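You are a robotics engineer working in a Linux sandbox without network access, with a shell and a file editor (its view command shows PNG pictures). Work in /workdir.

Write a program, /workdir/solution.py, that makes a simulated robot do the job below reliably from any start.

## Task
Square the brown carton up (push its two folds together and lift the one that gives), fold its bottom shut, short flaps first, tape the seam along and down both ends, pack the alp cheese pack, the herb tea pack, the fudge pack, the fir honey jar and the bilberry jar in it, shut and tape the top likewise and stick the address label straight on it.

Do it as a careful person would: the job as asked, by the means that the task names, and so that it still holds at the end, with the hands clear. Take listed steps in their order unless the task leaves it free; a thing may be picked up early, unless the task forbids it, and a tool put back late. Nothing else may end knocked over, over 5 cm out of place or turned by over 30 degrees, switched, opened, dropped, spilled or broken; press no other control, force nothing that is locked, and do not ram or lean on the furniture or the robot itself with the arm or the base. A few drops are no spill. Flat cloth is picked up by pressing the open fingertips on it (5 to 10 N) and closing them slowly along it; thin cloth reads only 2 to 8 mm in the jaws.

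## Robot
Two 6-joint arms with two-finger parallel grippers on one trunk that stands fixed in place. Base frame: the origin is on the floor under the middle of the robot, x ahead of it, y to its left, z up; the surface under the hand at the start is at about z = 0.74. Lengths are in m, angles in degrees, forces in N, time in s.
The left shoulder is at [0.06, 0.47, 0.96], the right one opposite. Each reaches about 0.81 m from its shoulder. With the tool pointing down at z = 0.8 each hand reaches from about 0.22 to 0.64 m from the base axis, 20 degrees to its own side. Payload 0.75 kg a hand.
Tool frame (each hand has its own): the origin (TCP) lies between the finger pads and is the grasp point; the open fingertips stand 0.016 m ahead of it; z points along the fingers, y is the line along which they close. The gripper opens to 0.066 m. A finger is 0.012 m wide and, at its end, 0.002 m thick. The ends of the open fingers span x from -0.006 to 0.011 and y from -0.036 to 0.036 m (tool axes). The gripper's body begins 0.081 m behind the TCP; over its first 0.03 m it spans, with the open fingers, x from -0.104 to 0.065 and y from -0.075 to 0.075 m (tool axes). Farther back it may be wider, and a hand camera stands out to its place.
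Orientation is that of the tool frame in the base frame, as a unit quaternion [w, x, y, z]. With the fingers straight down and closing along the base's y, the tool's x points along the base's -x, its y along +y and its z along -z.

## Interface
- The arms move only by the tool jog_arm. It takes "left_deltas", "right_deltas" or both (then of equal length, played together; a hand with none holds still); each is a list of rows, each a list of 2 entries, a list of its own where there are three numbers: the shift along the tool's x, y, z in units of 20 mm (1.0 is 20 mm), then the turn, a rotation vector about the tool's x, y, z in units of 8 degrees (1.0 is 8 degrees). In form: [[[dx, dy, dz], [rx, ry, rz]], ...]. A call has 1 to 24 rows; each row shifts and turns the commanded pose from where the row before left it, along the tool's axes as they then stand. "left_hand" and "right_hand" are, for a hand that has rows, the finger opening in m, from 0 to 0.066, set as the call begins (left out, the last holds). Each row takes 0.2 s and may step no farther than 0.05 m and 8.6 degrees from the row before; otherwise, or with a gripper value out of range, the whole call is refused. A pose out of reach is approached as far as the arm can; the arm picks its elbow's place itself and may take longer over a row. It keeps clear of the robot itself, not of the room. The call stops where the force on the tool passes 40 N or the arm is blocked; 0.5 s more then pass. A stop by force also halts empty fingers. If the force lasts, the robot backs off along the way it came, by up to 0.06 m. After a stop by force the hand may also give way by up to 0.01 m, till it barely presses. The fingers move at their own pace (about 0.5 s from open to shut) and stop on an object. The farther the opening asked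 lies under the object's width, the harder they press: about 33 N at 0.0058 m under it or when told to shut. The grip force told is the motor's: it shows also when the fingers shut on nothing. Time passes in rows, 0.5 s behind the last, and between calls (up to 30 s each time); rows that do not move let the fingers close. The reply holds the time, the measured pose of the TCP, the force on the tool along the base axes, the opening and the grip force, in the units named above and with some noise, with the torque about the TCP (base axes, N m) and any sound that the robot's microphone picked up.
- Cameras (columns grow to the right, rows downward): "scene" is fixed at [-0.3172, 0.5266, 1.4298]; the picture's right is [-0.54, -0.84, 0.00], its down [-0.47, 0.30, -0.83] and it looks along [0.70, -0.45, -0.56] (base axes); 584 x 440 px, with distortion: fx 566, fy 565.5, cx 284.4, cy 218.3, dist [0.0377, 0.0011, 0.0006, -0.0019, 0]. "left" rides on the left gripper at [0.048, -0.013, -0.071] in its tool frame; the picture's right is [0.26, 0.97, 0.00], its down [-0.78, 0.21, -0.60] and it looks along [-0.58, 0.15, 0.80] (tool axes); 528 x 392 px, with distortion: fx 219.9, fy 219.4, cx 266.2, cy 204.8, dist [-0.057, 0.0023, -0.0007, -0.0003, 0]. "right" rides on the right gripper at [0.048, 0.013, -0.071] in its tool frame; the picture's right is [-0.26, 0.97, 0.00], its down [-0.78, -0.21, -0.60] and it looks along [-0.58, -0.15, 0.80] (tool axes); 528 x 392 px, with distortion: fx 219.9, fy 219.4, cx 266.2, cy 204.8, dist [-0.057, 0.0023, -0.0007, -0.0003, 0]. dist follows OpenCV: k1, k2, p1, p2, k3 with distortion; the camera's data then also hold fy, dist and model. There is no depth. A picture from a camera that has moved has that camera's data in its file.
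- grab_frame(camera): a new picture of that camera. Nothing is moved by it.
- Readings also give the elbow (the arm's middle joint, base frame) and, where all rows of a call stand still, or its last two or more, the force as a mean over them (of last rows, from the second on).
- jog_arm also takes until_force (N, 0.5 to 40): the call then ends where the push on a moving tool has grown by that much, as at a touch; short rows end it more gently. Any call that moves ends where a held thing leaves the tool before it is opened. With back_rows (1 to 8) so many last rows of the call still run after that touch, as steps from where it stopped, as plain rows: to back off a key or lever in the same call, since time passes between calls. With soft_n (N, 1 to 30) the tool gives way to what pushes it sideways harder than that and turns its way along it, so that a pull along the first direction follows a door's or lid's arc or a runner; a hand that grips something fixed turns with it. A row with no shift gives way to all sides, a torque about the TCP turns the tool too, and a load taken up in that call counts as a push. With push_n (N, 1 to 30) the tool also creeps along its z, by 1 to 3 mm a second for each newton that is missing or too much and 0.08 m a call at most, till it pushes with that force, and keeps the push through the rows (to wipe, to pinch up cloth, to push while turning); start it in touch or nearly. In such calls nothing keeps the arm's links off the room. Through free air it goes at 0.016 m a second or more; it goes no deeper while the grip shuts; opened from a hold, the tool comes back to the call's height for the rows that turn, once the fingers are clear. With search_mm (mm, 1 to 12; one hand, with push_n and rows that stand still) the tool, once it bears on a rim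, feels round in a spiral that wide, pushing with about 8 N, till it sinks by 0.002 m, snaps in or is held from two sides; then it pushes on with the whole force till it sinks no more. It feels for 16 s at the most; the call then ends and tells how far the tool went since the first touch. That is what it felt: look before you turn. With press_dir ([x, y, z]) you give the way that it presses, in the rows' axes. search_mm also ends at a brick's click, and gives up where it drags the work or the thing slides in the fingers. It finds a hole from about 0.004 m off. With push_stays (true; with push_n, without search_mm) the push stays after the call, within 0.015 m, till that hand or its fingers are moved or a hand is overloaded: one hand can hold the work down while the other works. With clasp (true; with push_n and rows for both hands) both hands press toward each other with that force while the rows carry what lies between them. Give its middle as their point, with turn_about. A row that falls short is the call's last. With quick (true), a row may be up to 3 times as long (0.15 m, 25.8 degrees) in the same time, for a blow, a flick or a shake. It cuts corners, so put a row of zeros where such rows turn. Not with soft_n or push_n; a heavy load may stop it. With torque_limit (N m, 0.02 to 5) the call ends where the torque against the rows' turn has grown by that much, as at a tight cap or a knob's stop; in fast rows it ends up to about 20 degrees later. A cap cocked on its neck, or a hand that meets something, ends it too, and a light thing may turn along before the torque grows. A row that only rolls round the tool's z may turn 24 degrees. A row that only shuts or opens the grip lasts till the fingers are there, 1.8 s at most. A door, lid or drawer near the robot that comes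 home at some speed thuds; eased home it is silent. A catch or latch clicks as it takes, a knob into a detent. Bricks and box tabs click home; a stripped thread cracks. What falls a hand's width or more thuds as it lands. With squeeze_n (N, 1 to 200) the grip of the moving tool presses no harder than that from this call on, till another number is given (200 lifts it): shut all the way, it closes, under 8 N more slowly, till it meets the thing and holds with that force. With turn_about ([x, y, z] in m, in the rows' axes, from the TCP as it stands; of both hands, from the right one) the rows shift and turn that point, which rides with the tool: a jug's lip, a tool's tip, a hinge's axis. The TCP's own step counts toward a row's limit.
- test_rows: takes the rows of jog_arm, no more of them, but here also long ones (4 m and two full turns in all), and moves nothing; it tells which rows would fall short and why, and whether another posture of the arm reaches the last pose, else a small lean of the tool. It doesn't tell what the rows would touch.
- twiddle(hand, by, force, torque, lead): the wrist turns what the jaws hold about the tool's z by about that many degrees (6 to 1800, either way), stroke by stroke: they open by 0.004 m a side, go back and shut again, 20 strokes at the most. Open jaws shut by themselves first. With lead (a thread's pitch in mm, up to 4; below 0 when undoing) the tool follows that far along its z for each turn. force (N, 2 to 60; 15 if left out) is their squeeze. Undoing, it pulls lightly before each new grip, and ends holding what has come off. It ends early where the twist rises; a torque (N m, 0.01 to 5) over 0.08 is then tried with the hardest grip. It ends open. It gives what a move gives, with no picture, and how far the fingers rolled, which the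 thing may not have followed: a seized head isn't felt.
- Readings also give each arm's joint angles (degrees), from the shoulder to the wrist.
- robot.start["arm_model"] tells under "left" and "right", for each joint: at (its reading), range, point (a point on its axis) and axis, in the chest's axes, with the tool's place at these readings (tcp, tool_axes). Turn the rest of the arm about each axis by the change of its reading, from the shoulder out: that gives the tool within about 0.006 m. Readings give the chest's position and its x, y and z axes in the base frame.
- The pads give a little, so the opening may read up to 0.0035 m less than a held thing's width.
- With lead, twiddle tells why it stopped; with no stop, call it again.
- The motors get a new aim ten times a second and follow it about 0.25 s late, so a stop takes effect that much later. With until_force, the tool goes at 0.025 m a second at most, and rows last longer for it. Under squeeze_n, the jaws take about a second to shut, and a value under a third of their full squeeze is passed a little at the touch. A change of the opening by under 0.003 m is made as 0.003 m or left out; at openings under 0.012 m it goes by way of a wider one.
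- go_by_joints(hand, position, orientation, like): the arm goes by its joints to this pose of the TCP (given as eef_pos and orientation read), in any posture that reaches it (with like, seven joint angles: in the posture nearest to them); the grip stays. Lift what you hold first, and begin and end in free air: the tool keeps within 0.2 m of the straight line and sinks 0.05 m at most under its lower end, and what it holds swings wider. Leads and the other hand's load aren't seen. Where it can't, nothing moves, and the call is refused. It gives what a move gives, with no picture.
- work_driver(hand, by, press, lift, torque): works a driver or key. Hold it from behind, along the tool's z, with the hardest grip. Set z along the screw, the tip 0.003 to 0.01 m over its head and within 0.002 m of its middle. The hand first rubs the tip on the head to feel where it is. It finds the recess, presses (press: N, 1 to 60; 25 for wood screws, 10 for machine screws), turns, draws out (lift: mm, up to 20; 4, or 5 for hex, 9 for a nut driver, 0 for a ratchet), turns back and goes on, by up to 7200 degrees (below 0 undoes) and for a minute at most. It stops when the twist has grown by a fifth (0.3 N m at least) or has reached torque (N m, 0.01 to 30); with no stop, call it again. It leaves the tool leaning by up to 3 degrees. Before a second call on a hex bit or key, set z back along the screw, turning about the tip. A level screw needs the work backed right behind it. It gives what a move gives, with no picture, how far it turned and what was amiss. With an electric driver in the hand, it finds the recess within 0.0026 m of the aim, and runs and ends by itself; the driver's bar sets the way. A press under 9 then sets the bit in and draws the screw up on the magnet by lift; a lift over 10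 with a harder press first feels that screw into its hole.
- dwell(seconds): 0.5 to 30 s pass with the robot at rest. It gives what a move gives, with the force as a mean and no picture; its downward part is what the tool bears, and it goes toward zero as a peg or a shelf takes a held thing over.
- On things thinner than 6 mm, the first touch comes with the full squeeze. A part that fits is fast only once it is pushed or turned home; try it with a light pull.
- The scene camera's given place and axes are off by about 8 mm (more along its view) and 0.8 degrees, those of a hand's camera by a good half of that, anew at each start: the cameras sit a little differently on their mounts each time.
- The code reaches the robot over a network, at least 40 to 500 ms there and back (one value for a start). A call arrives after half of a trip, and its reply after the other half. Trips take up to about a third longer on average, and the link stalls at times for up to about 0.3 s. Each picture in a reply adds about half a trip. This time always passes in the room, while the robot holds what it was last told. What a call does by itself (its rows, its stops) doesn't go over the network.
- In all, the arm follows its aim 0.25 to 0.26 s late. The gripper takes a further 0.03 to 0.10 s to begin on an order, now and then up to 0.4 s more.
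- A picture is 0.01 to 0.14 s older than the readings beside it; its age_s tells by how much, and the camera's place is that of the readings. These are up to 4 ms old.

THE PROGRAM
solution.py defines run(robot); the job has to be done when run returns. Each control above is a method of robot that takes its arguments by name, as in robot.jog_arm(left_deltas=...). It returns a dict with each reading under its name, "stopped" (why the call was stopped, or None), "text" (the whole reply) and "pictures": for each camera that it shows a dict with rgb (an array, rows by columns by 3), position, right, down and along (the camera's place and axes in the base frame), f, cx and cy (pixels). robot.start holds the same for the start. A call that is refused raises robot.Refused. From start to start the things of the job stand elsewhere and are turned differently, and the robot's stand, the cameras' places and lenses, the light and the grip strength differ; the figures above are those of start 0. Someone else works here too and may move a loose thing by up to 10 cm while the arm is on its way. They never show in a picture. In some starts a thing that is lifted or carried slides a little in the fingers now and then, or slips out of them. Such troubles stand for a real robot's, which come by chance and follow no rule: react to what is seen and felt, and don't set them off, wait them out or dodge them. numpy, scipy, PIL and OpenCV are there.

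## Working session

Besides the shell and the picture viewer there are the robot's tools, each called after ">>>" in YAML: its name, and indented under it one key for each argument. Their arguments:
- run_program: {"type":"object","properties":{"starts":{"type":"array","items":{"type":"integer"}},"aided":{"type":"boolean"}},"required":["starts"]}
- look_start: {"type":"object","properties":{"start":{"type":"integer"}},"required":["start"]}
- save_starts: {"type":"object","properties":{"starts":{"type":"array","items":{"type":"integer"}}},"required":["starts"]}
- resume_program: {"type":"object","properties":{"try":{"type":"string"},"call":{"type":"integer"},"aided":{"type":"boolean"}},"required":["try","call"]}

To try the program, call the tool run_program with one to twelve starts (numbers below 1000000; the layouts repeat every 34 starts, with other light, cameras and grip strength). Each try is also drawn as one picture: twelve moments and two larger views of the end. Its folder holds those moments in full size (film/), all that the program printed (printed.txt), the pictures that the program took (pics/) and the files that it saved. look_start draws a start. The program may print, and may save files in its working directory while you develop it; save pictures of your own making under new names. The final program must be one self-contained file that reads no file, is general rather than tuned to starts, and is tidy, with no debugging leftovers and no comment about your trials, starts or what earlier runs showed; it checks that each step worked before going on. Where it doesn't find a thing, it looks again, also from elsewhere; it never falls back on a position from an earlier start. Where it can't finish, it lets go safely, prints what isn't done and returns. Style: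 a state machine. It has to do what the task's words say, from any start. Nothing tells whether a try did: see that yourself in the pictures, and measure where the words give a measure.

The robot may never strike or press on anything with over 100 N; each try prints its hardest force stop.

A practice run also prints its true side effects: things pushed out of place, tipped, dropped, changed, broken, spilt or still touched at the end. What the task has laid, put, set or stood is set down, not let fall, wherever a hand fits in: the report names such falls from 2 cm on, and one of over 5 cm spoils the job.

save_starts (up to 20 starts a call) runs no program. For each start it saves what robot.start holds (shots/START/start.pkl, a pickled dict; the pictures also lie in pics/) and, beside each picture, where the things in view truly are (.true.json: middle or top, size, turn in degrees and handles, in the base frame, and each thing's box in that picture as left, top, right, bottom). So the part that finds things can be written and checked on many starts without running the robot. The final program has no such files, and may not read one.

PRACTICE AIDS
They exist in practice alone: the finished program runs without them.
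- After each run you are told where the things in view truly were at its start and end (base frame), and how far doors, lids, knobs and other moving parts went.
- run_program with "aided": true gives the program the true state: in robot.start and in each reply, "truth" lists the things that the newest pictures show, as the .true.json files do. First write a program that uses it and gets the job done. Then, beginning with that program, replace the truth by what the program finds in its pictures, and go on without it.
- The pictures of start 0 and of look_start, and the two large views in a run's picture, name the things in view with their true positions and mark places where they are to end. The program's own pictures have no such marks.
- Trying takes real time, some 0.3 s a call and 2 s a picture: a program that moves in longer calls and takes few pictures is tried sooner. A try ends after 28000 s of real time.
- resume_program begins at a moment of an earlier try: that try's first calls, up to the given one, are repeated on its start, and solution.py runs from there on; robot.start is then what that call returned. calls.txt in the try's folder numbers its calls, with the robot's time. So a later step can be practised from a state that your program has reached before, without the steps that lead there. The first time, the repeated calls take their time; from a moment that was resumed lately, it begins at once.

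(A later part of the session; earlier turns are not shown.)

```bash
cd /workdir; cat exp/q1.py; cat exp/e13.py; cat src/xlib.py | sed -n 1,241p | cut -c1-220
```

```text
def wall(robot): return [t['now'] for t in robot.fresh if t['name'] in('brown carton left wall','brown carton right wall')][0]
def main(robot):
    j=drive(robot,('046_start7',50),until='square'); b=j.body; L,R=j.arms; j.find_flat(); F=on_table(*j.flat); inw={a:a.mirror*F[:3,1] for a in j.arms}; first=True
    way,ch=fold_ways(F)[1]; al,sw,_,ro=j.choose(R,way,ch,j.blocks(carton=False),gap=0); say(al,sw,ro)
    for ll,zl,mode,lr,zr in((22,0,0,26,6.5),(35,0,1,15,4),(10,0,1,15,11),(10,0,1,15,8),(35,0,1,15,11),(35,0,0,26,6.5),(35,0,1,15,7.5)):
        if not first: b.move(hands(0.008,0.04,0.04)); j.find_flat(); F=on_table(*j.flat); first=True
        def hands(out,hl,hr):
            A=leaning(lr,-90+sw)@spin(Z,ro); s=-np.sign(A[2,1])
            return {L:F@at_tip(vec(0.015,FOLD+0.002+out,hl),leaning(ll,90)@spin(Z,180)),R:F@at_tip(vec(al,-FOLD-0.002*(1-mode)-out,hr)-mode*s*0.033*A[:,1],A)}
        gaps={L:0,R:OPEN*mode}
        if first: j.travel(hands(0.008,0.05,0.05),gaps); first=False
        else: b.move(hands(0.008,0.04,0.04),gaps=gaps,push={L:0*Z,R:0*Z})
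        b.move(hands(0.008,0.003,0.003),step=0.012); g=b.feel({L:-Z,R:-Z},0.016); hl,hr=0.003+g[L][2]+zl/1000,0.003+g[R][2]+zr/1000; z0=[a.where[2,3] for a in j.arms]
        sq=lambda f:{L:f*inw[L]-2*Z,R:f*inw[R]}
        b.move(hands(0.008,hl,hr),step=0.003,rest=2); b.move(hands(0.001,hl,hr),rows=4,rest=2,push=sq(6))
        e={a:((a.where-a.target)[:3,3]@inw[a])*inw[a] for a in j.arms}; b.move({a:shifted(a.target,e[a]) for a in j.arms},push=sq(8))
        hs=lambda:np.round([1000*(a.where[2,3]-z) for a,z in zip(j.arms,z0)],1); o=f'{ll,zl,mode,lr,zr} table {np.round([1000*(0.003+g[a][2]) for a in j.arms],1)} in {hs()} w0 {wall(robot)}'; w0=wall(robot)
        b.move({L:L.target,R:shifted(R.target,0.008*Z)},step=0.004)
        for f in(11,14,18,22,26):
            b.stay(L,R,rows=2,rest=1,push=sq(f))
            if wall(robot)>w0+0.5: break
        say(o,'f',f,'w',wall(robot),hs(),b.force(L).round(),b.force(R).round())
        b.move(hands(0.002,hl,hr),push=sq(2),rows=3); b.move(hands(0.008,hl+0.003,hr),push={L:0*Z,R:0*Z},rows=3)
        if wall(robot)>2.2:
            p=lambda z:{L:hands(0.008,0.04,0)[L],R:F@at_tip(vec(0,-0.1,z),leaning(15,-105))}
            b.move({R:shifted(R.target,0.05*Z)}); b.move(p(0.05),gaps={R:0}); b.move(p(0.008),step=0.01,rest=3); b.move(p(0.05))
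def run(robot):
    b=Bot(robot,DQ1).resume('023_start1',102); b.gsign=-1
    u=Rz(153)@X; b.both((b.aim('left')[0]+0.07*Z+0.02*u,rot(np.cross(Z,u),25)@b.aim('left')[1]),(b.aim('right')[0]+0.07*Z,b.aim('right')[1]))
    b.pic('scene','left','right'); c,B=box_true(b); u,v=B[:,1],B[:,2]
    def st(t): print(t,b.force('left').round(0),b.force('right').round(0),end=''); box_show(b)
    RL=lambda a:frame(-Z-u*0.55-v*np.tan(np.radians(a)),v); RR=frame(-Z+v*0.8,v)
    def L(th,r=0.06,gap=0.002,up=0):
        R=RL(np.interp(th,[30,90],[25,0])); return tip(flap_tip(c,B,-1,Z,th,r,np.interp(th,[45,90],[0.03,0.08]),gap)+up*Z-0.027*R[:,1],R)
    def Rr(th,r=0.065,gap=0.002,up=0): return tip(flap_tip(c,B,-1,-Z,th,r,np.interp(th,[35,70],[0.03,-0.03]),gap)+up*Z,RR)
    b.jgo({'left':ik('left',*L(0,0.07,0.02,0.07),b.qt['left'])[0],'right':ik('right',*Rr(0,0.075,0.02,0.07),b.qt['right'])[0]},left_hand=0.052)
    b.both(L(0,0.06,0.015),Rr(0,0.07,0.015),hold=1); st('pre')
    for th in(10,20,35,50,65,80,90):
        n=lambda s:np.cos(np.radians(th))*s*v+np.sin(np.radians(th))*Z; f=1+th/12
        b.both(L(th),Rr(th),step=0.01,hold=1,F={'left':-f*n(1),'right':-f*n(-1)}); st(th)
    b.pic('scene','left','right'); b.show(); b.stay(hold=15); st('wait')
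    p,R=b.aim('right'); b.path({'left':[b.aim('left')],'right':[(p+0.02*Z,R)]},rows=5,F={'left':(0,0,-17),'right':(0,0,0)},hold=2); st('left alone'); b.show()
    b.by('right',(0,-0.1,0.08)); b.pic('scene','left','right'); st('alone')
    G=Rz(5.5); hc=A(0.34,-0.318,0.769); R=G@Rz(180)@DOWN; g=hc+G@A(0.04,0,-0.004)
    q=ik('right',g+0.15*Z,R)[0]; print(q)
    b.jgo({'right':q},right_hand=0.05); b.go('right',g,hold=2,step=0.015); b.grip('right',0)
    b.path({'right':[(g+d,R) for d in(A(0.003,0,0.03),A(0.02,0,0.09),A(0.04,0,0.15),A(0.04,0,0.27))]},step=0.015,hold=2); b.pic('right','scene','left'); gun_show(b); st('gun')
    b.save()
import numpy as np, time, pickle, cv2, json
from scipy.spatial.transform import Rotation as Rot
np.set_printoptions(precision=4, suppress=True, linewidth=200)
A=lambda *v: np.array(v,float)
def unit(v): v=np.asarray(v,float); return v/np.linalg.norm(v)
def rot(axis,deg): return Rot.from_rotvec(unit(axis)*np.radians(deg)).as_matrix()
X,Y,Z=np.eye(3)
def frame(z,y):
    z=unit(z); y=np.asarray(y,float); y=unit(y-z*(y@z)); return np.column_stack([np.cross(y,z),y,z])
def frame_x(z,x):
    z=unit(z); x=np.asarray(x,float); x=unit(x-z*(x@z)); return np.column_stack([x,np.cross(z,x),z])
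def quatR(q): return Rot.from_quat([q[1],q[2],q[3],q[0]]).as_matrix()
def Rquat(R): q=Rot.from_matrix(R).as_quat(); return [float(q[3]),float(q[0]),float(q[1]),float(q[2])]
DOWN=frame(-Z,Y)
FRIC=A(0.1,0.95,0.48,0.15,0.15,0.1)
KJ=A(160,170,150,70,45,6)
class Bot:
    def __init__(s,robot,dq=None):
        BOT.append(s); s.robot=robot; s.r=robot.start; s.n=0; s.log=[]; s.truth={}; s.T0=time.time()
        s.dq=dq or {'left':np.zeros(6),'right':np.zeros(6)}
        s.qc={}; s.qt={}; s.dir={}; s.f={h:np.zeros(3) for h in SIDE}; s.at={h:A(0,0,0.016) for h in SIDE}
        s.take(robot.start)
        if 'left_eef_pos' in s.r:
            for h in('left','right'): s.sync(h)
    def resume(s,run,n):
        L=[e for e in pickle.load(open(f'/workdir/runs/{run}/log.pkl','rb')) if e['n']<=n]
        for e in L:
            if 'qc' in e:
                s.qc,s.qt,s.dir=dict(e['qc']),dict(e['qt']),dict(e['dir']); last=e; s.f=dict(e.get('f',s.f))
            for t in (e.get('truth') or e['read'].get('truth') or []): s.truth[t['name']]=t
        s.n=n; s.log=[last]
        if 'left_eef_pos' not in s.r: s.r=last['read']
        if last['read']['stopped']:
            for h in('left','right'): s.sync(h)
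        return s
    def take(s,r):
        if 'left_eef_pos' in r: s.r=r
        for t in r.get('truth',[]): s.truth[t['name']]=t
        return r
    def qm(s,h): return ik(h,A(*s.r[h+'_eef_pos']),quatR(s.r[h+'_orientation']),q6(s.r,h))[0]
    def pose(s,h): return fk(h,s.qm(h)+s.dq[h])
    def aim(s,h): return fk(h,s.qt[h])
    def sync(s,h): s.qc[h]=s.qm(h); s.qt[h]=s.qc[h]+s.dq[h]; s.dir[h]=np.zeros(6); s.f[h]=np.zeros(3)
    def force(s,h): return A(*s.r.get(h+'_mean force',s.r[h+'_contact_force']))
    def show(s,tag='',hands=('left','right')):
        o=f"[{s.n}] {tag}"
        for h in hands:
            p,R=s.pose(h); pc,Rc=s.aim(h)
            o+=f" |{h[0]} p={p.round(3)} e={((p-pc)*1000).round(0)} {np.degrees(Rot.from_matrix(R@Rc.T).as_rotvec()).round(0)} F={s.force(h).round(0)} g={s.r[h+'_finger_gap']}"
        if s.r['stopped']: o+=' STOP'
        for k in s.r:
            if 'sound' in k or 'hear' in k: o+=f' {k}:{s.r[k]}'
        print(' '.join(o.split()).replace('[ ','[').replace('. ',' ').replace('.]',']'))
    def parts(s):
        cur={t['name']:t for t in s.last_truth()}
        print('   ',' '.join(f"{n[13:].replace(' flap','').replace(' bottom','B').replace(' top','T').replace(' wall','W')}={t['now']:.0f}" for n,t in sorted(cur.items()) if 'now' in t), *[cur['brown carton'][k] for k in
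    def last_truth(s): return s.r.get('truth',[])
    def pic(s,*cams):
        out=[]
        for c in cams:
            r=s.take(s.robot.grab_frame(camera=c)); s.n+=1
            out.append(r['pictures'][c])
            if 'truth' in r: s.r['truth']=r['truth']
            s.log.append(dict(n=s.n,cam=c,pic=r['pictures'][c],truth=r.get('truth'),read={k:v for k,v in s.r.items() if k not in('pictures','truth')}))
        return out[0] if len(out)==1 else out
    def save(s): pickle.dump(s.log,open('log.pkl','wb')); print(' '*6000)
    def path(s,way,step=0.03,turn=6.5,hold=0,free=False,F=None,rows=1,**kw):
        """way: {hand:[(p,R),...]} equal lengths"""
        hs=list(way); seq={h:[] for h in hs}; cur={h:s.aim(h) for h in hs}
        for k in range(len(way[hs[0]])):
            n=rows
            for h in hs:
                p,R=way[h][k]; p0,R0=cur[h]
                n=max(n,int(np.ceil(np.linalg.norm(p-p0)/step-1e-6)),int(np.ceil(np.degrees(Rot.from_matrix(R@R0.T).magnitude())/turn-1e-6)))
            for h in hs:
                p,R=way[h][k]; p0,R0=cur[h]; w=Rot.from_matrix(R@R0.T).as_rotvec()
                seq[h]+=[(p0+(p-p0)*i/n,Rot.from_rotvec(w*i/n).as_matrix()@R0) for i in range(1,n+1)]
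                cur[h]=(p,R)
        Q={}
        for h in hs:
            q=s.qt[h]; Q[h]=[]
            for i,(p,R) in enumerate(seq[h]+[cur[h]]*hold):
                q,m=ik(h,p,R,q); Q[h].append(q)
                if m<0: raise RuntimeError(f'unreachable {h} row {i}/{len(seq[h])} {p} q={q} m={m}')
        return s.play(Q,free,F=F,ramp=len(Q[hs[0]])-hold,**kw)
    def play(s,Q,free=False,F=None,ramp=1,**kw):
        hs=list(Q); N=len(Q[hs[0]]); f0=dict(s.f); f1={**s.f,**{h:A(*v) for h,v in (F or {}).items()}}
        for a in range(0,N,24):
            args=dict(kw)
            for h in hs:
                rows=[]; p0,R0=fk(h,s.qc[h])
                for i,q in enumerate(Q[h][a:a+24],a+1):
                    s.f[h]=f0[h]+(f1[h]-f0[h])*min(1,i/ramp); give=np.degrees(jac(h,q).T@np.r_[s.f[h],np.cross(fk(h,q)[1]@s.at[h],s.f[h])]/KJ)
                    s.dir[h]=np.clip(s.dir[h]+np.clip((q-s.qt[h])/0.15,-1,1),-1,1); s.qt[h]=q
                    s.qc[h]=q-s.dq[h]+FRIC*s.dir[h]+give; p,R=fk(h,s.qc[h])
                    rows.append([(R0.T@(p-p0)/0.02).tolist(),(np.degrees(Rot.from_matrix(R0.T@R).as_rotvec())/8).tolist()]); p0,R0=p,R
                args[h+'_deltas']=rows
            s.take(s.robot.jog_arm(**args)); s.n+=1
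            s.log.append(dict(n=s.n,qc=dict(s.qc),qt=dict(s.qt),dir=dict(s.dir),f=dict(s.f),read={k:v for k,v in s.r.items() if k not in('pictures',)}))
            short=[f'{k}: {v}' for k,v in s.r.items() if 'out of reach' in k]
            if short: raise RuntimeError(short[0][50:])
            if s.r['stopped']:
                print('stopped:',s.r['stopped'][:90],[s.r[h+'_finger_force'] for h in SIDE])
                if not getattr(s,'lax',0): raise RuntimeError('stop')
                for h in hs: s.sync(h)
                return False
        if free:
            for h in hs:
                e=s.qm(h)+s.dq[h]-s.qt[h]
                if np.abs(e).max()>4: print('MISMATCH',h,s.qt[h].round(),q6(s.r,h),s.r['text'][:300]); s.qc[h]=ik(h,*fk(h,s.qc[h]),q6(s.r,h))[0]; s.qt[h]=s.qc[h]+s.dq[h]
                else: s.qc[h]=s.qc[h]+0.7*e
        return True
    def jgo(s,goal,hold=1,**kw):
        """joint-space move; goal {hand:q}"""
        n=1
        while True:
            Q={h:[s.qt[h]+(goal[h]-s.qt[h])*i/n for i in range(n+1)] for h in goal}; ok=True
            for h in goal:
                F=[fk(h,q) for q in Q[h]]
                for (p0,R0),(p1,R1) in zip(F,F[1:]): ok&=np.linalg.norm(p1-p0)<0.032 and np.degrees(Rot.from_matrix(R0.T@R1).magnitude())<6.8
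                ok&=np.abs(goal[h]-s.qt[h]).max()/n<12
            if ok: break
            n+=1
        return s.play({h:Q[h][1:]+[goal[h]]*hold for h in goal},True,**kw)
    def go(s,h,p,R=None,gap=None,**kw):
        if gap is not None: kw[h+'_hand']=gap
        return s.path({h:[(A(*p),s.aim(h)[1] if R is None else R)]},**kw)
    def by(s,h,d,**kw): return s.go(h,s.aim(h)[0]+A(*d),**kw)
    def grip(s,h,gap,**kw): return s.go(h,s.aim(h)[0],gap=gap,hold=3,**kw)
    def tipat(s,h): p,R=s.pose(h); return p+0.016*R[:,2]
    def stay(s,**kw): return s.both(s.aim('left'),s.aim('right'),**kw)
    def now(s,n): return s.truth['brown carton '+n]['now']
    def both(s,l,r,**kw): return s.path({'left':[l],'right':[r]},**kw)
def tip(p,R): return A(*p)-0.016*R[:,2],R
DQ1={'left':A(-1.4,-0.4,0.5,3.6,-0.1,-1.7),'right':A(-0.9,0.7,-0.6,2.3,0.4,0.4)}
CAM={'left':(A(0.048,-0.013,-0.071),A(0.26,0.97,0),A(-0.78,0.21,-0.60),A(-0.58,0.15,0.80)),
     'right':(A(0.048,0.013,-0.071),A(-0.26,0.97,0),A(-0.78,-0.21,-0.60),A(-0.58,-0.15,0.80))}
def look_pose(h,eye,target,up):
    """tool pose so that the camera at eye looks at target, with the picture's up along `up`"""
    a=unit(A(*target)-A(*eye)); d=-A(*up); d=unit(d-a*(d@a)); r=np.cross(d,a)
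    c,cr,cd,ca=CAM[h]; M=Rot.from_matrix(np.column_stack([unit(cr),unit(cd),unit(ca)])).as_matrix()
    R=np.column_stack([r,d,a])@M.T
    return A(*eye)-R@c,R
SIDE={'left':-1.0,'right':1.0}
L1,L2,L3,BEND=0.30594,0.3,0.2,11.31
LIM=np.array([[-175,175],[-104,70],[2,178],[-175,175],[-105,126],[-175,175]],float)
def shoulder(h): return A(0.06,-0.47*SIDE[h],0.96)
def Rz(d): c,s=np.cos(np.radians(d)),np.sin(np.radians(d)); return np.array([[c,-s,0],[s,c,0],[0,0,1]])
def Ry(d): c,s=np.cos(np.radians(d)),np.sin(np.radians(d)); return np.array([[c,0,s],[0,1,0],[-s,0,c]])
def Rx(d): c,s=np.cos(np.radians(d)),np.sin(np.radians(d)); return np.array([[1,0,0],[0,c,-s],[0,s,c]])
def fk(h,q,full=False):
    s=SIDE[h]; R1=Rz(s*q[0]); e=shoulder(h)+R1@Ry(q[1]+BEND)[:,2]*L1; R3=R1@Ry(q[1]+q[2]); w=e+R3[:,2]*L2
    R=R3@Rz(s*q[3])@Ry(q[4])@Rz(s*q[5])
    return (w+R[:,2]*L3,R,e,w) if full else (w+R[:,2]*L3,R)
def wrap(a): return (a+180)%360-180
def ik(h,p,R,near=None,flip=None):
    s=SIDE[h]; d=p-L3*R[:,2]-shoulder(h); D=np.linalg.norm(d)
    c=np.clip((D*D-L1*L1-L2*L2)/(2*L1*L2),-1,1); el=np.degrees(np.arccos(c))
    az=np.degrees(np.arctan2(d[1],d[0])); lean=np.degrees(np.arctan2(np.hypot(d[0],d[1]),d[2]))
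    a=np.degrees(np.arctan2(L2*np.sin(np.radians(el)),L1+L2*c))
    q2=lean-a-BEND; q3=el+BEND
    M=(Rz(az)@Ry(q2+q3)).T@R
    b=np.degrees(np.arccos(np.clip(M[2,2],-1,1))); a4=np.degrees(np.arctan2(M[1,2],M[0,2])); a6=np.degrees(np.arctan2(M[2,1],-M[2,0]))
    S=[A(s*az,q2,q3,s*a4,b,s*a6),A(s*az,q2,q3,s*wrap(a4+180),-b,s*wrap(a6+180))]
    if near is not None:
        S=[near+wrap(q-near) for q in S]; q=min(S,key=lambda q:np.abs(q-near).sum())
    else: q=S[flip or 0]
    m=min((q-LIM[:,0]).min(),(LIM[:,1]-q).min(),(0.603-D)*1000)
    return q,m
def q6(r,h): q=r[h+'_joint angles']; return A(q[0],q[1],*q[3:])
def q7(q): return [float(v) for v in (q[0],q[1],0,*q[2:])]
def jac(h,q):
    s=SIDE[h]; p,R,e,w=fk(h,q,True); R1=Rz(s*q[0]); R3=R1@Ry(q[1]+q[2])
    ax=[s*Z,R1[:,1],R1[:,1],s*R3[:,2],(R3@Rz(s*q[3]))[:,1],s*R[:,2]]; pt=[shoulder(h),shoulder(h),e,w,w,w]
    return np.array([np.r_[np.cross(a,p-o),a] for a,o in zip(ax,pt)]).T
def gun_true(b,h='right'):
    t=[t for t in b.last_truth() if t['name']=='red tape gun']
    if not t: return None
    t=t[0]; c=A(*t['centre']); v=c-A(*t['handles'][0]); y=b.pose(h)[1][:,1]*b.gsign
    R=Rot.align_vectors([unit(v),y],[unit((0.094,0.0163,0)),Y],weights=[10,1])[0].as_matrix()
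    return c-R@A(-0.141,0.051,0),R
def gun_rel(b,h='right'):
    g=gun_true(b,h)
    if g is None: return None
    p,R=b.pose(h); return R.T@(g[0]-p),R.T@g[1]
def gun_show(b,h='right'):
    g=gun_true(b,h)
    if g: r=gun_rel(b,h); print('    roller',g[0].round(3),'nose',g[1][:,0].round(2),'axis',g[1][:,2].round(2),'in tool',r[0].round(3),'beta',np.degrees(np.arctan2(r[1][2,0],-r[1][0,0]*b.gsign)).round(0))
def tool_for(rel,p,Rg): R=Rg@rel[1].T; return A(*p)-R@rel[0],R
def lean(T,az,roll=0):
    """tool leaning by T toward azimuth az (where the wrist is), closing axis in the leaning plane"""
    return Rz(az+90)@Rx(T)@Rz(roll)@DOWN
def box_true(b):
    """centre and axes (w: bottom to top, u: to the left wall, v: front to back wall)"""
    T={t['name'][13:]:t for t in b.last_truth() if t['name'].startswith('brown carton')}
    P={'':(0,0,-.08675),'back wall':(0,0,.08675),'left wall':(0,.12175,0),'right wall':(0,-.12175,0)}
    V={'back bottom flap':(-.056,0,.08675),'front bottom flap':(-.056,0,-.08675),'back top flap':(.056,0,.08675),'front top flap':(.056,0,-.08675),
       'left bottom flap':(-.052,.12175,0),'right bottom flap':(-.052,-.12175,0),'left top flap':(.052,.12175,0),'right top flap':(.052,-.12175,0),'back wall':(0,-.12,.085),'left wall':(0,.12,.085)}
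    a=[(P[k],T[k]['centre']) for k in P if k in T]+[(V[k],T[k]['pivot']) for k in V if k in T]
    m=np.array([x[0] for x in a]); w=np.array([x[1] for x in a])
    R=Rot.align_vectors(w-w.mean(0),m-m.mean(0))[0].as_matrix()
    return w.mean(0)-R@m.mean(0),R
def box_show(b):
    c,R=box_true(b); print('    box',c.round(3),'w',R[:,0].round(2),'u',R[:,1].round(2),' '.join(f"{t['name'][13:].replace(' flap','').replace(' bottom','B').replace(' top','T').replace(' wall','W')}={t['now']:.0f}" for 
def flap_tip(c,B,end,side,th,r,off=0.0,gap=0.002):
    """fingertip place on a flap. end: -1 bottom, +1 top; side: outward unit vector in box axes"""
    side=A(*side); long_=abs(side[2])>0.5; up=end*X
    H=up*(0.056 if long_ else 0.052)+side*(0.08675 if long_ else 0.12175); t=np.radians(th)
    d=-np.sin(t)*side+np.cos(t)*up; n=np.cos(t)*side+np.sin(t)*up
    return c+B@(H+r*d+(gap+0.007*abs(np.cos(t)))*n+off*(Y if long_ else Z))
def gun_pose(t,g):
    """gun axes for travel along t, tilted by g toward t"""
    up=np.cos(np.radians(g))*Z+np.sin(np.radians(g))*t; y=-(np.cos(np.radians(g))*t-np.sin(np.radians(g))*Z)
    return np.column_stack([-up,y,np.cross(-up,y)])

def vhand(h,c,B,pitch,up,back=0.0,al=35.6,w=0.066,wc=0.02):
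    """hand with a box corner in its open jaws; up: +1 camera toward the box's top"""
    s=-SIDE[h]; ca,sa=np.cos(np.radians(al)),np.sin(np.radians(al)); d=s*A(0,ca,sa); e=s*A(0,sa,-ca)
    p=A(wc,0,0)+s*A(0,0.1235,0.0885)-d*(ca*sa*w-back)+e*w*(ca*ca-sa*sa)/2
    R=frame_x(-d,up*X); R=rot(np.cross(d,X),pitch)@R
    return tip(c+B@p,B@R)
def solve(h,poses,flip):
    q=ik(h,*poses[0],flip=flip)[0]; Q=[]; M=[]
    for p,R in poses:
        q,m=ik(h,p,R,q); Q.append(q); M.append(min(m,abs(q[4])-5))
    return np.array(Q),min(M)
def turn_path(c0,B0,sgn,mid,az_mid,c1,az1,pitch=35):
    d0=B0@unit((0,0.1235,0.0885)); az0=np.degrees(np.arctan2(d0[1],d0[0])); out=[]
    for k in np.linspace(0,1,6): out.append((c0+(mid-c0)*A(k*k,k*k,k),Rz((az_mid-az0)*k*k)@B0,-pitch*(1-0.5*k)))
    Bm=out[-1][1]; d=Rz(az_mid)@X
    for t in np.arange(6,181,6): out.append((mid,rot(d,sgn*t)@Bm,-0.5*pitch*np.cos(np.radians(t))))
    Be=out[-1][1]
    for k in np.linspace(0,1,7)[1:]: j=1-(1-k)**2; out.append((mid+(c1-mid)*A(j,j,k),Rz((az1-az_mid)*j)@Be,pitch*(0.5+0.5*k)))
    return out

BOT=[]
def run(robot):
    try: main(robot)
    except Exception as e:
        import traceback; print('EXC',repr(e)[:200],[f.lineno for f in traceback.extract_tb(e.__traceback__)])
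    BOT[0].save()
```

View /workdir/start0/pics/000_scene.png

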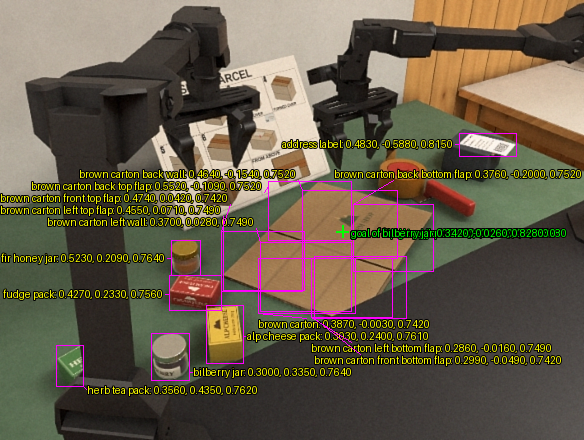

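```bash
cd /workdir; ls runs | tail -20; cat exp/e10.py; cat exp/e9d.py; cat tools/calls.py tools/log.sh
```

```text
041_start1
042_start1
043_start1
044_start0
044_start13
044_start19
044_start20
044_start21
044_start26
044_start4
044_start8
045_start4
046_start19
046_start4
046_start7
046_start8
047_start7
048_start7
049_start7
050_start7
def run(robot):
    b=Bot(robot,DQ1).resume('016_start1',32); b.pic('left','right','scene'); c,B=box_true(b); box_show(b)
    Rg=Rz(-24)@frame(X,-Z); pg=A(-0.128,0.0,0.0868)
    def hand(c,B,back=0,up=0): R=B@Rg; return c+B@pg-back*R[:,2]+up*Z,R
    b.jgo({'right':ik('right',A(0.3,-0.35,1.05),DOWN)[0]})
    q=ik('left',*hand(c,B,0.05,0.12),b.qt['left'])[0]; print(q,b.qt['left'])
    b.jgo({'left':np.r_[20,-15,110,b.qt['left'][3:]]}); b.jgo({'left':np.r_[20,-15,110,q[3:]]}); b.jgo({'left':np.r_[q[0],-15,110,q[3:]]})
    b.jgo({'left':q},left_hand=0.04); b.pic('scene'); box_show(b)
    b.go('left',*hand(c,B,0.05),hold=1); b.go('left',*hand(c,B),step=0.015,hold=1); b.show(); b.pic('left')
    b.grip('left',0); b.show('pinch',['left'])
    def at(x,y,pitch,yaw,clear):
        t=np.radians(pitch); return hand(A(x,y,0.74+clear+0.1415*np.sin(t)+0.0885*np.cos(t)),Rz(yaw)@Ry(pitch))
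    for a in((0.395,0.02,15,-4,0.01),(0.39,0.01,40,5,0.025),(0.38,-0.01,65,25,0.04),(0.37,-0.04,85,50,0.03),(0.35,-0.08,90,62,0.02)):
        b.go('left',*at(*a),step=0.015,turn=4,hold=1); b.pic('scene'); b.show(a,['left']); box_show(b)
    b.go('left',*at(0.35,-0.08,90,62,0.009),step=0.005,hold=2); b.pic('scene'); box_show(b)
    b.grip('left',0.03); p,R=b.aim('left'); b.go('left',p-0.06*R[:,2]+0.02*Z,step=0.015); b.pic('left','scene'); box_show(b)
    c,B=box_true(b); u=B[:,1]
    if abs(b.now('back wall')-90)>6: return b.save()
    S={'left':1,'right':-1}
    Rt={'left':frame_x(-Z-u*0.3,u),'right':frame_x(-Z+B[:,2]*0.2,u)}; off={'left':0,'right':0.025}
    f=lambda th,r=0.06,gap=0.002,up=0:[tip(flap_tip(c,B,-1,S[h]*Y,th,r,off[h],gap)+up*Z,Rt[h]) for h in S]
    b.jgo({h:ik(h,*p)[0] for h,p in zip(S,f(0,0.075,0.02,0.04))},left_hand=0,right_hand=0)
    b.both(*f(0,0.075,0.015),hold=1); b.pic('scene')
    def arc(ths,**k): b.path({h:[f(t)[i] for t in ths] for i,h in enumerate(S)},step=0.012,**k)
    arc((10,30,50,70,90),hold=2); b.pic('scene'); b.show(90); box_show(b)
    for top in(105,120,133):
        arc((90,top),hold=2); b.pic('scene'); b.show(top); box_show(b)
        arc((100,80,60,45),hold=3); b.pic('scene'); box_show(b)
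    b.both(*f(45,up=0.06),hold=2); b.pic('left','right','scene'); box_show(b)
    b.save()
def run(robot):
    b=Bot(robot,DQ1).resume('016_start1',32); b.pic('left','right','scene'); c,B=box_true(b); box_show(b)
    S={'left':1,'right':-1}
    def front(t): print('   ',t,'front',b.truth['brown carton']['centre'],b.truth['brown carton']['tilt'],b.now('back wall'),b.force('left').round(0),b.force('right').round(0),b.r['left_finger_gap'],b.r['right_finger_gap'])
    def hand(h,out,up):
        s=S[h]; R=B@Rx(-30*s)@DOWN
        return tip(c+up*Z+B@(A(0,0,0.07)+s*Y*(0.1235+out))-s*0.033*R[:,1],R)
    both=lambda out,up=0,**kw: b.both(hand('left',out,up),hand('right',out,up),**kw)
    f=lambda n:{h:-S[h]*n*B[:,1] for h in S}
    b.jgo({h:ik(h,*hand(h,0.03,0.06),b.qt[h])[0] for h in S},left_hand=0.066,right_hand=0.066)
    both(0.015,hold=1); both(0,rows=5,hold=2,F=f(3)); front('edge'); b.pic('right')
    both(0,0.015,step=0.01); front('up'); b.stay(hold=10); front('wait'); b.pic('scene')
    both(0,0,step=0.005); both(0.02,rows=4,F=f(0)); both(0.04,0.08); b.pic('scene','left','right'); front('end')
    c,B=box_true(b); box_show(b)
    def hand(back,up,T,dx=0):
        R=B@Ry(T)@frame(X,Z); p=c+B@A(-0.118+dx,-0.0,0.0868)
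        return p-back*R[:,2]+up*Z,R
    R=hand(0,0,8)[1]
    b.jgo({'right':ik('right',*hand(0.07,0.06,8),b.qt['right'])[0]},right_hand=0.04)
    b.go('right',*hand(0.07,0,8),hold=1); b.go('right',*hand(0,0,8),step=0.015,hold=1); b.show(); b.pic('right')
    b.grip('right',0); front('pinch')
    for up,T,dx in((0.02,12,0.01),(0.05,22,0.03),(0.09,40,0.06),(0.13,50,0.07),(0.16,55,0.07)):
        b.go('right',*hand(0,up,T,dx),step=0.012,hold=2); front(up); box_show(b)
    b.pic('left','right','scene')
    b.save()
"""calls.py RUN FROM TO [truth names...]: tips, lag, forces per call"""
exec(open('/workdir/tools/off.py').read())
L=pickle.load(open(f'/workdir/runs/{sys.argv[1]}/log.pkl','rb')); A={'left':Arm('left'),'right':Arm('right')}; hs=os.environ.get('H','left right').split()
for e in L:
    if int(sys.argv[2])<=e['n']<=int(sys.argv[3]):
        o=f"{e['n']}"
        for h in hs:
            a=A[h]; d=e[h]; w,x,y,z=d['quat']; a.read=a.joints(pose(d['pos'],Rotation.from_quat([x,y,z,w]).as_matrix()))[0]; a.offsets=d['off']; a.aim=d['aim']
            o+=f" |{(a.tip*1000).round()} e{((a.where-a.target)[:3,3]*1000).round()} F{np.round(d['F'])}"+(f" g{d['gap']}" if 0<d['gap']<0.064 else '')
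        for k in sys.argv[4:]:
            for t in e['truth'] or []:
                if t['name'].endswith(k): o+=f" {k[:6]}:"+(f"{t['now']}" if 'now' in t else f"{t.get('centre',t.get('top'))},{t.get('yaw')},{t.get('tilt')}")
        print(' '.join((o+f" {e['stopped'] or ''}"[:50]+f" {e['heard'] or ''} {e['text']}").split()).replace('[ ','[').replace('. ',' ').replace('.]',']').replace('-0 ','0 '))
#!/bin/bash
# usage: log.sh [run-number] [tail lines]
cd /workdir; n=${1:-$(ls runs | tail -1 | cut -c1-3)}; [ "$n" = "-" ] && n=$(ls runs | tail -1 | cut -c1-3)
for d in runs/${n}_*; do echo "## $d"; grep -v '^\s*$' $d/printed.txt | tail -${2:-40} | cut -c1-${3:-230}; done
```

```bash
cd /workdir; bash tools/log.sh 046 20; tail -5 runs/046_start8/calls.txt | cut -c1-400; bash tools/log.sh 050
```

```text
## runs/046_start19
[0 0s] survey
[37 54s] make_room
[37 54s] square
[61 98s] box [0.467 0.098 0.828] az 91 sh 83 [1 0 -0 0] sup 0.68 | true [0.46 0.09 0.828] az 91 up -0.00 bW97 lW83 rW83
[68 111s] box [0.46 0.074 0.828] az 92 sh 90 [1 0 -0 0] sup 0.41 | true [0.457 0.054 0.827] az 91 up -0.00 bW98 lW82 rW82
[68 111s] stand_up
EXC Trouble('the left arm has no way to get there') [('drive', 1473), ('step', 1405), ('stand_up', 1351), ('choose', 1031)]
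calls 69 real 151s cpu 13s
## runs/046_start4
[0 0s] survey
[37 54s] make_room
[49 84s] square
EXC Trouble('the arm stopped: stopped in row 4 (left hand): the force on the tool passed its limit at 43 N (the readings are from after the stop); the commanded pose is now the measured one') [('drive', 1473), ('step', 1405), ('sq
calls 65 real 132s cpu 14s
## runs/046_start7
[0 0s] survey
[37 54s] make_room
[40 71s] thing tape gun [0.586 -0.303 1.516] [0.74 0.41] ([0.431, -0.259, 0.769], 1.0)
[50 90s] thing tape gun [0.567 -0.33 2.446] [0.72 0.59] ([0.412, -0.287, 0.769], 2.0)
[50 90s] square
EXC Trouble('the arm stopped: stopped in row 3 (left hand): the force on the tool passed its limit at 42 N (the readings are from after the stop); the commanded pose is now the measured one') [('drive', 1473), ('step', 1405), ('sq
calls 68 real 143s cpu 16s
## runs/046_start8
[0 0s] survey
[36 51s] make_room
[39 69s] thing tape gun [0.621 -0.406 9.7 ] [0.75 0.56] ([0.469, -0.379, 0.769], 10.0)
EXC Trouble('a pose was out of reach') [('drive', 1473), ('step', 1405), ('make_room', 1265), ('take_gun', 1238), ('approach', 1124), ('travel', 1005), ('travel', 454), ('play', 373), ('send', 388)]
calls 41 real 95s cpu 16s
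37 69.4 s jog_arm
38 69.5 s grab_frame
39 69.7 s grab_frame
40 75.4 s jog_arm
41 79.6 s jog_arm
## runs/050_start7
[50 90s] end
[54 93s] 0.038 10 0
[69 117s] (22, 0, 0, 26, 6.5) table [1 1.2] in [2.5 3.4] w0 2.0 f 26 w 2.1 [2.6 15.2] [-8 27 1] [2 -26 -2]
[88 140s] (35, 0, 1, 15, 4) table [1.1 0.8] in [1.2 6.4] w0 2.0 f 18 w 3.9 [0.6 11.8] [-9 21 2] [10 -17 -2]
[105 161s] (10, 0, 1, 15, 11) table [0.6 1.4] in [1.3 13.6] w0 2.0 f 11 w 3.1 [1.3 14.8] [-10 16 6] [0 -14 -2]
[126 186s] (10, 0, 1, 15, 8) table [0.6 1.1] in [3 8.3] w0 2.0 f 26 w 2.1 [3.5 17.6] [-9 27 2] [7 -24 -2]
[143 206s] (35, 0, 1, 15, 11) table [1.6 1.1] in [2.2 14.3] w0 2.5 f 11 w 4.7 [2.4 18 ] [-7 15 6] [9 -8 -2]
[164 232s] (35, 0, 0, 26, 6.5) table [1.3 1.2] in [0.5 9.6] w0 2.0 f 26 w 2.0 [2 14.5] [-6 26 -0] [8 -23 -3]
[181 252s] (35, 0, 1, 15, 7.5) table [1.2 1.2] in [-0.1 10.3] w0 2.5 f 11 w 3.8 [-0 13.8] [-3 14 5] [2 -11 -2]
calls 183 real 207s cpu 4s
```

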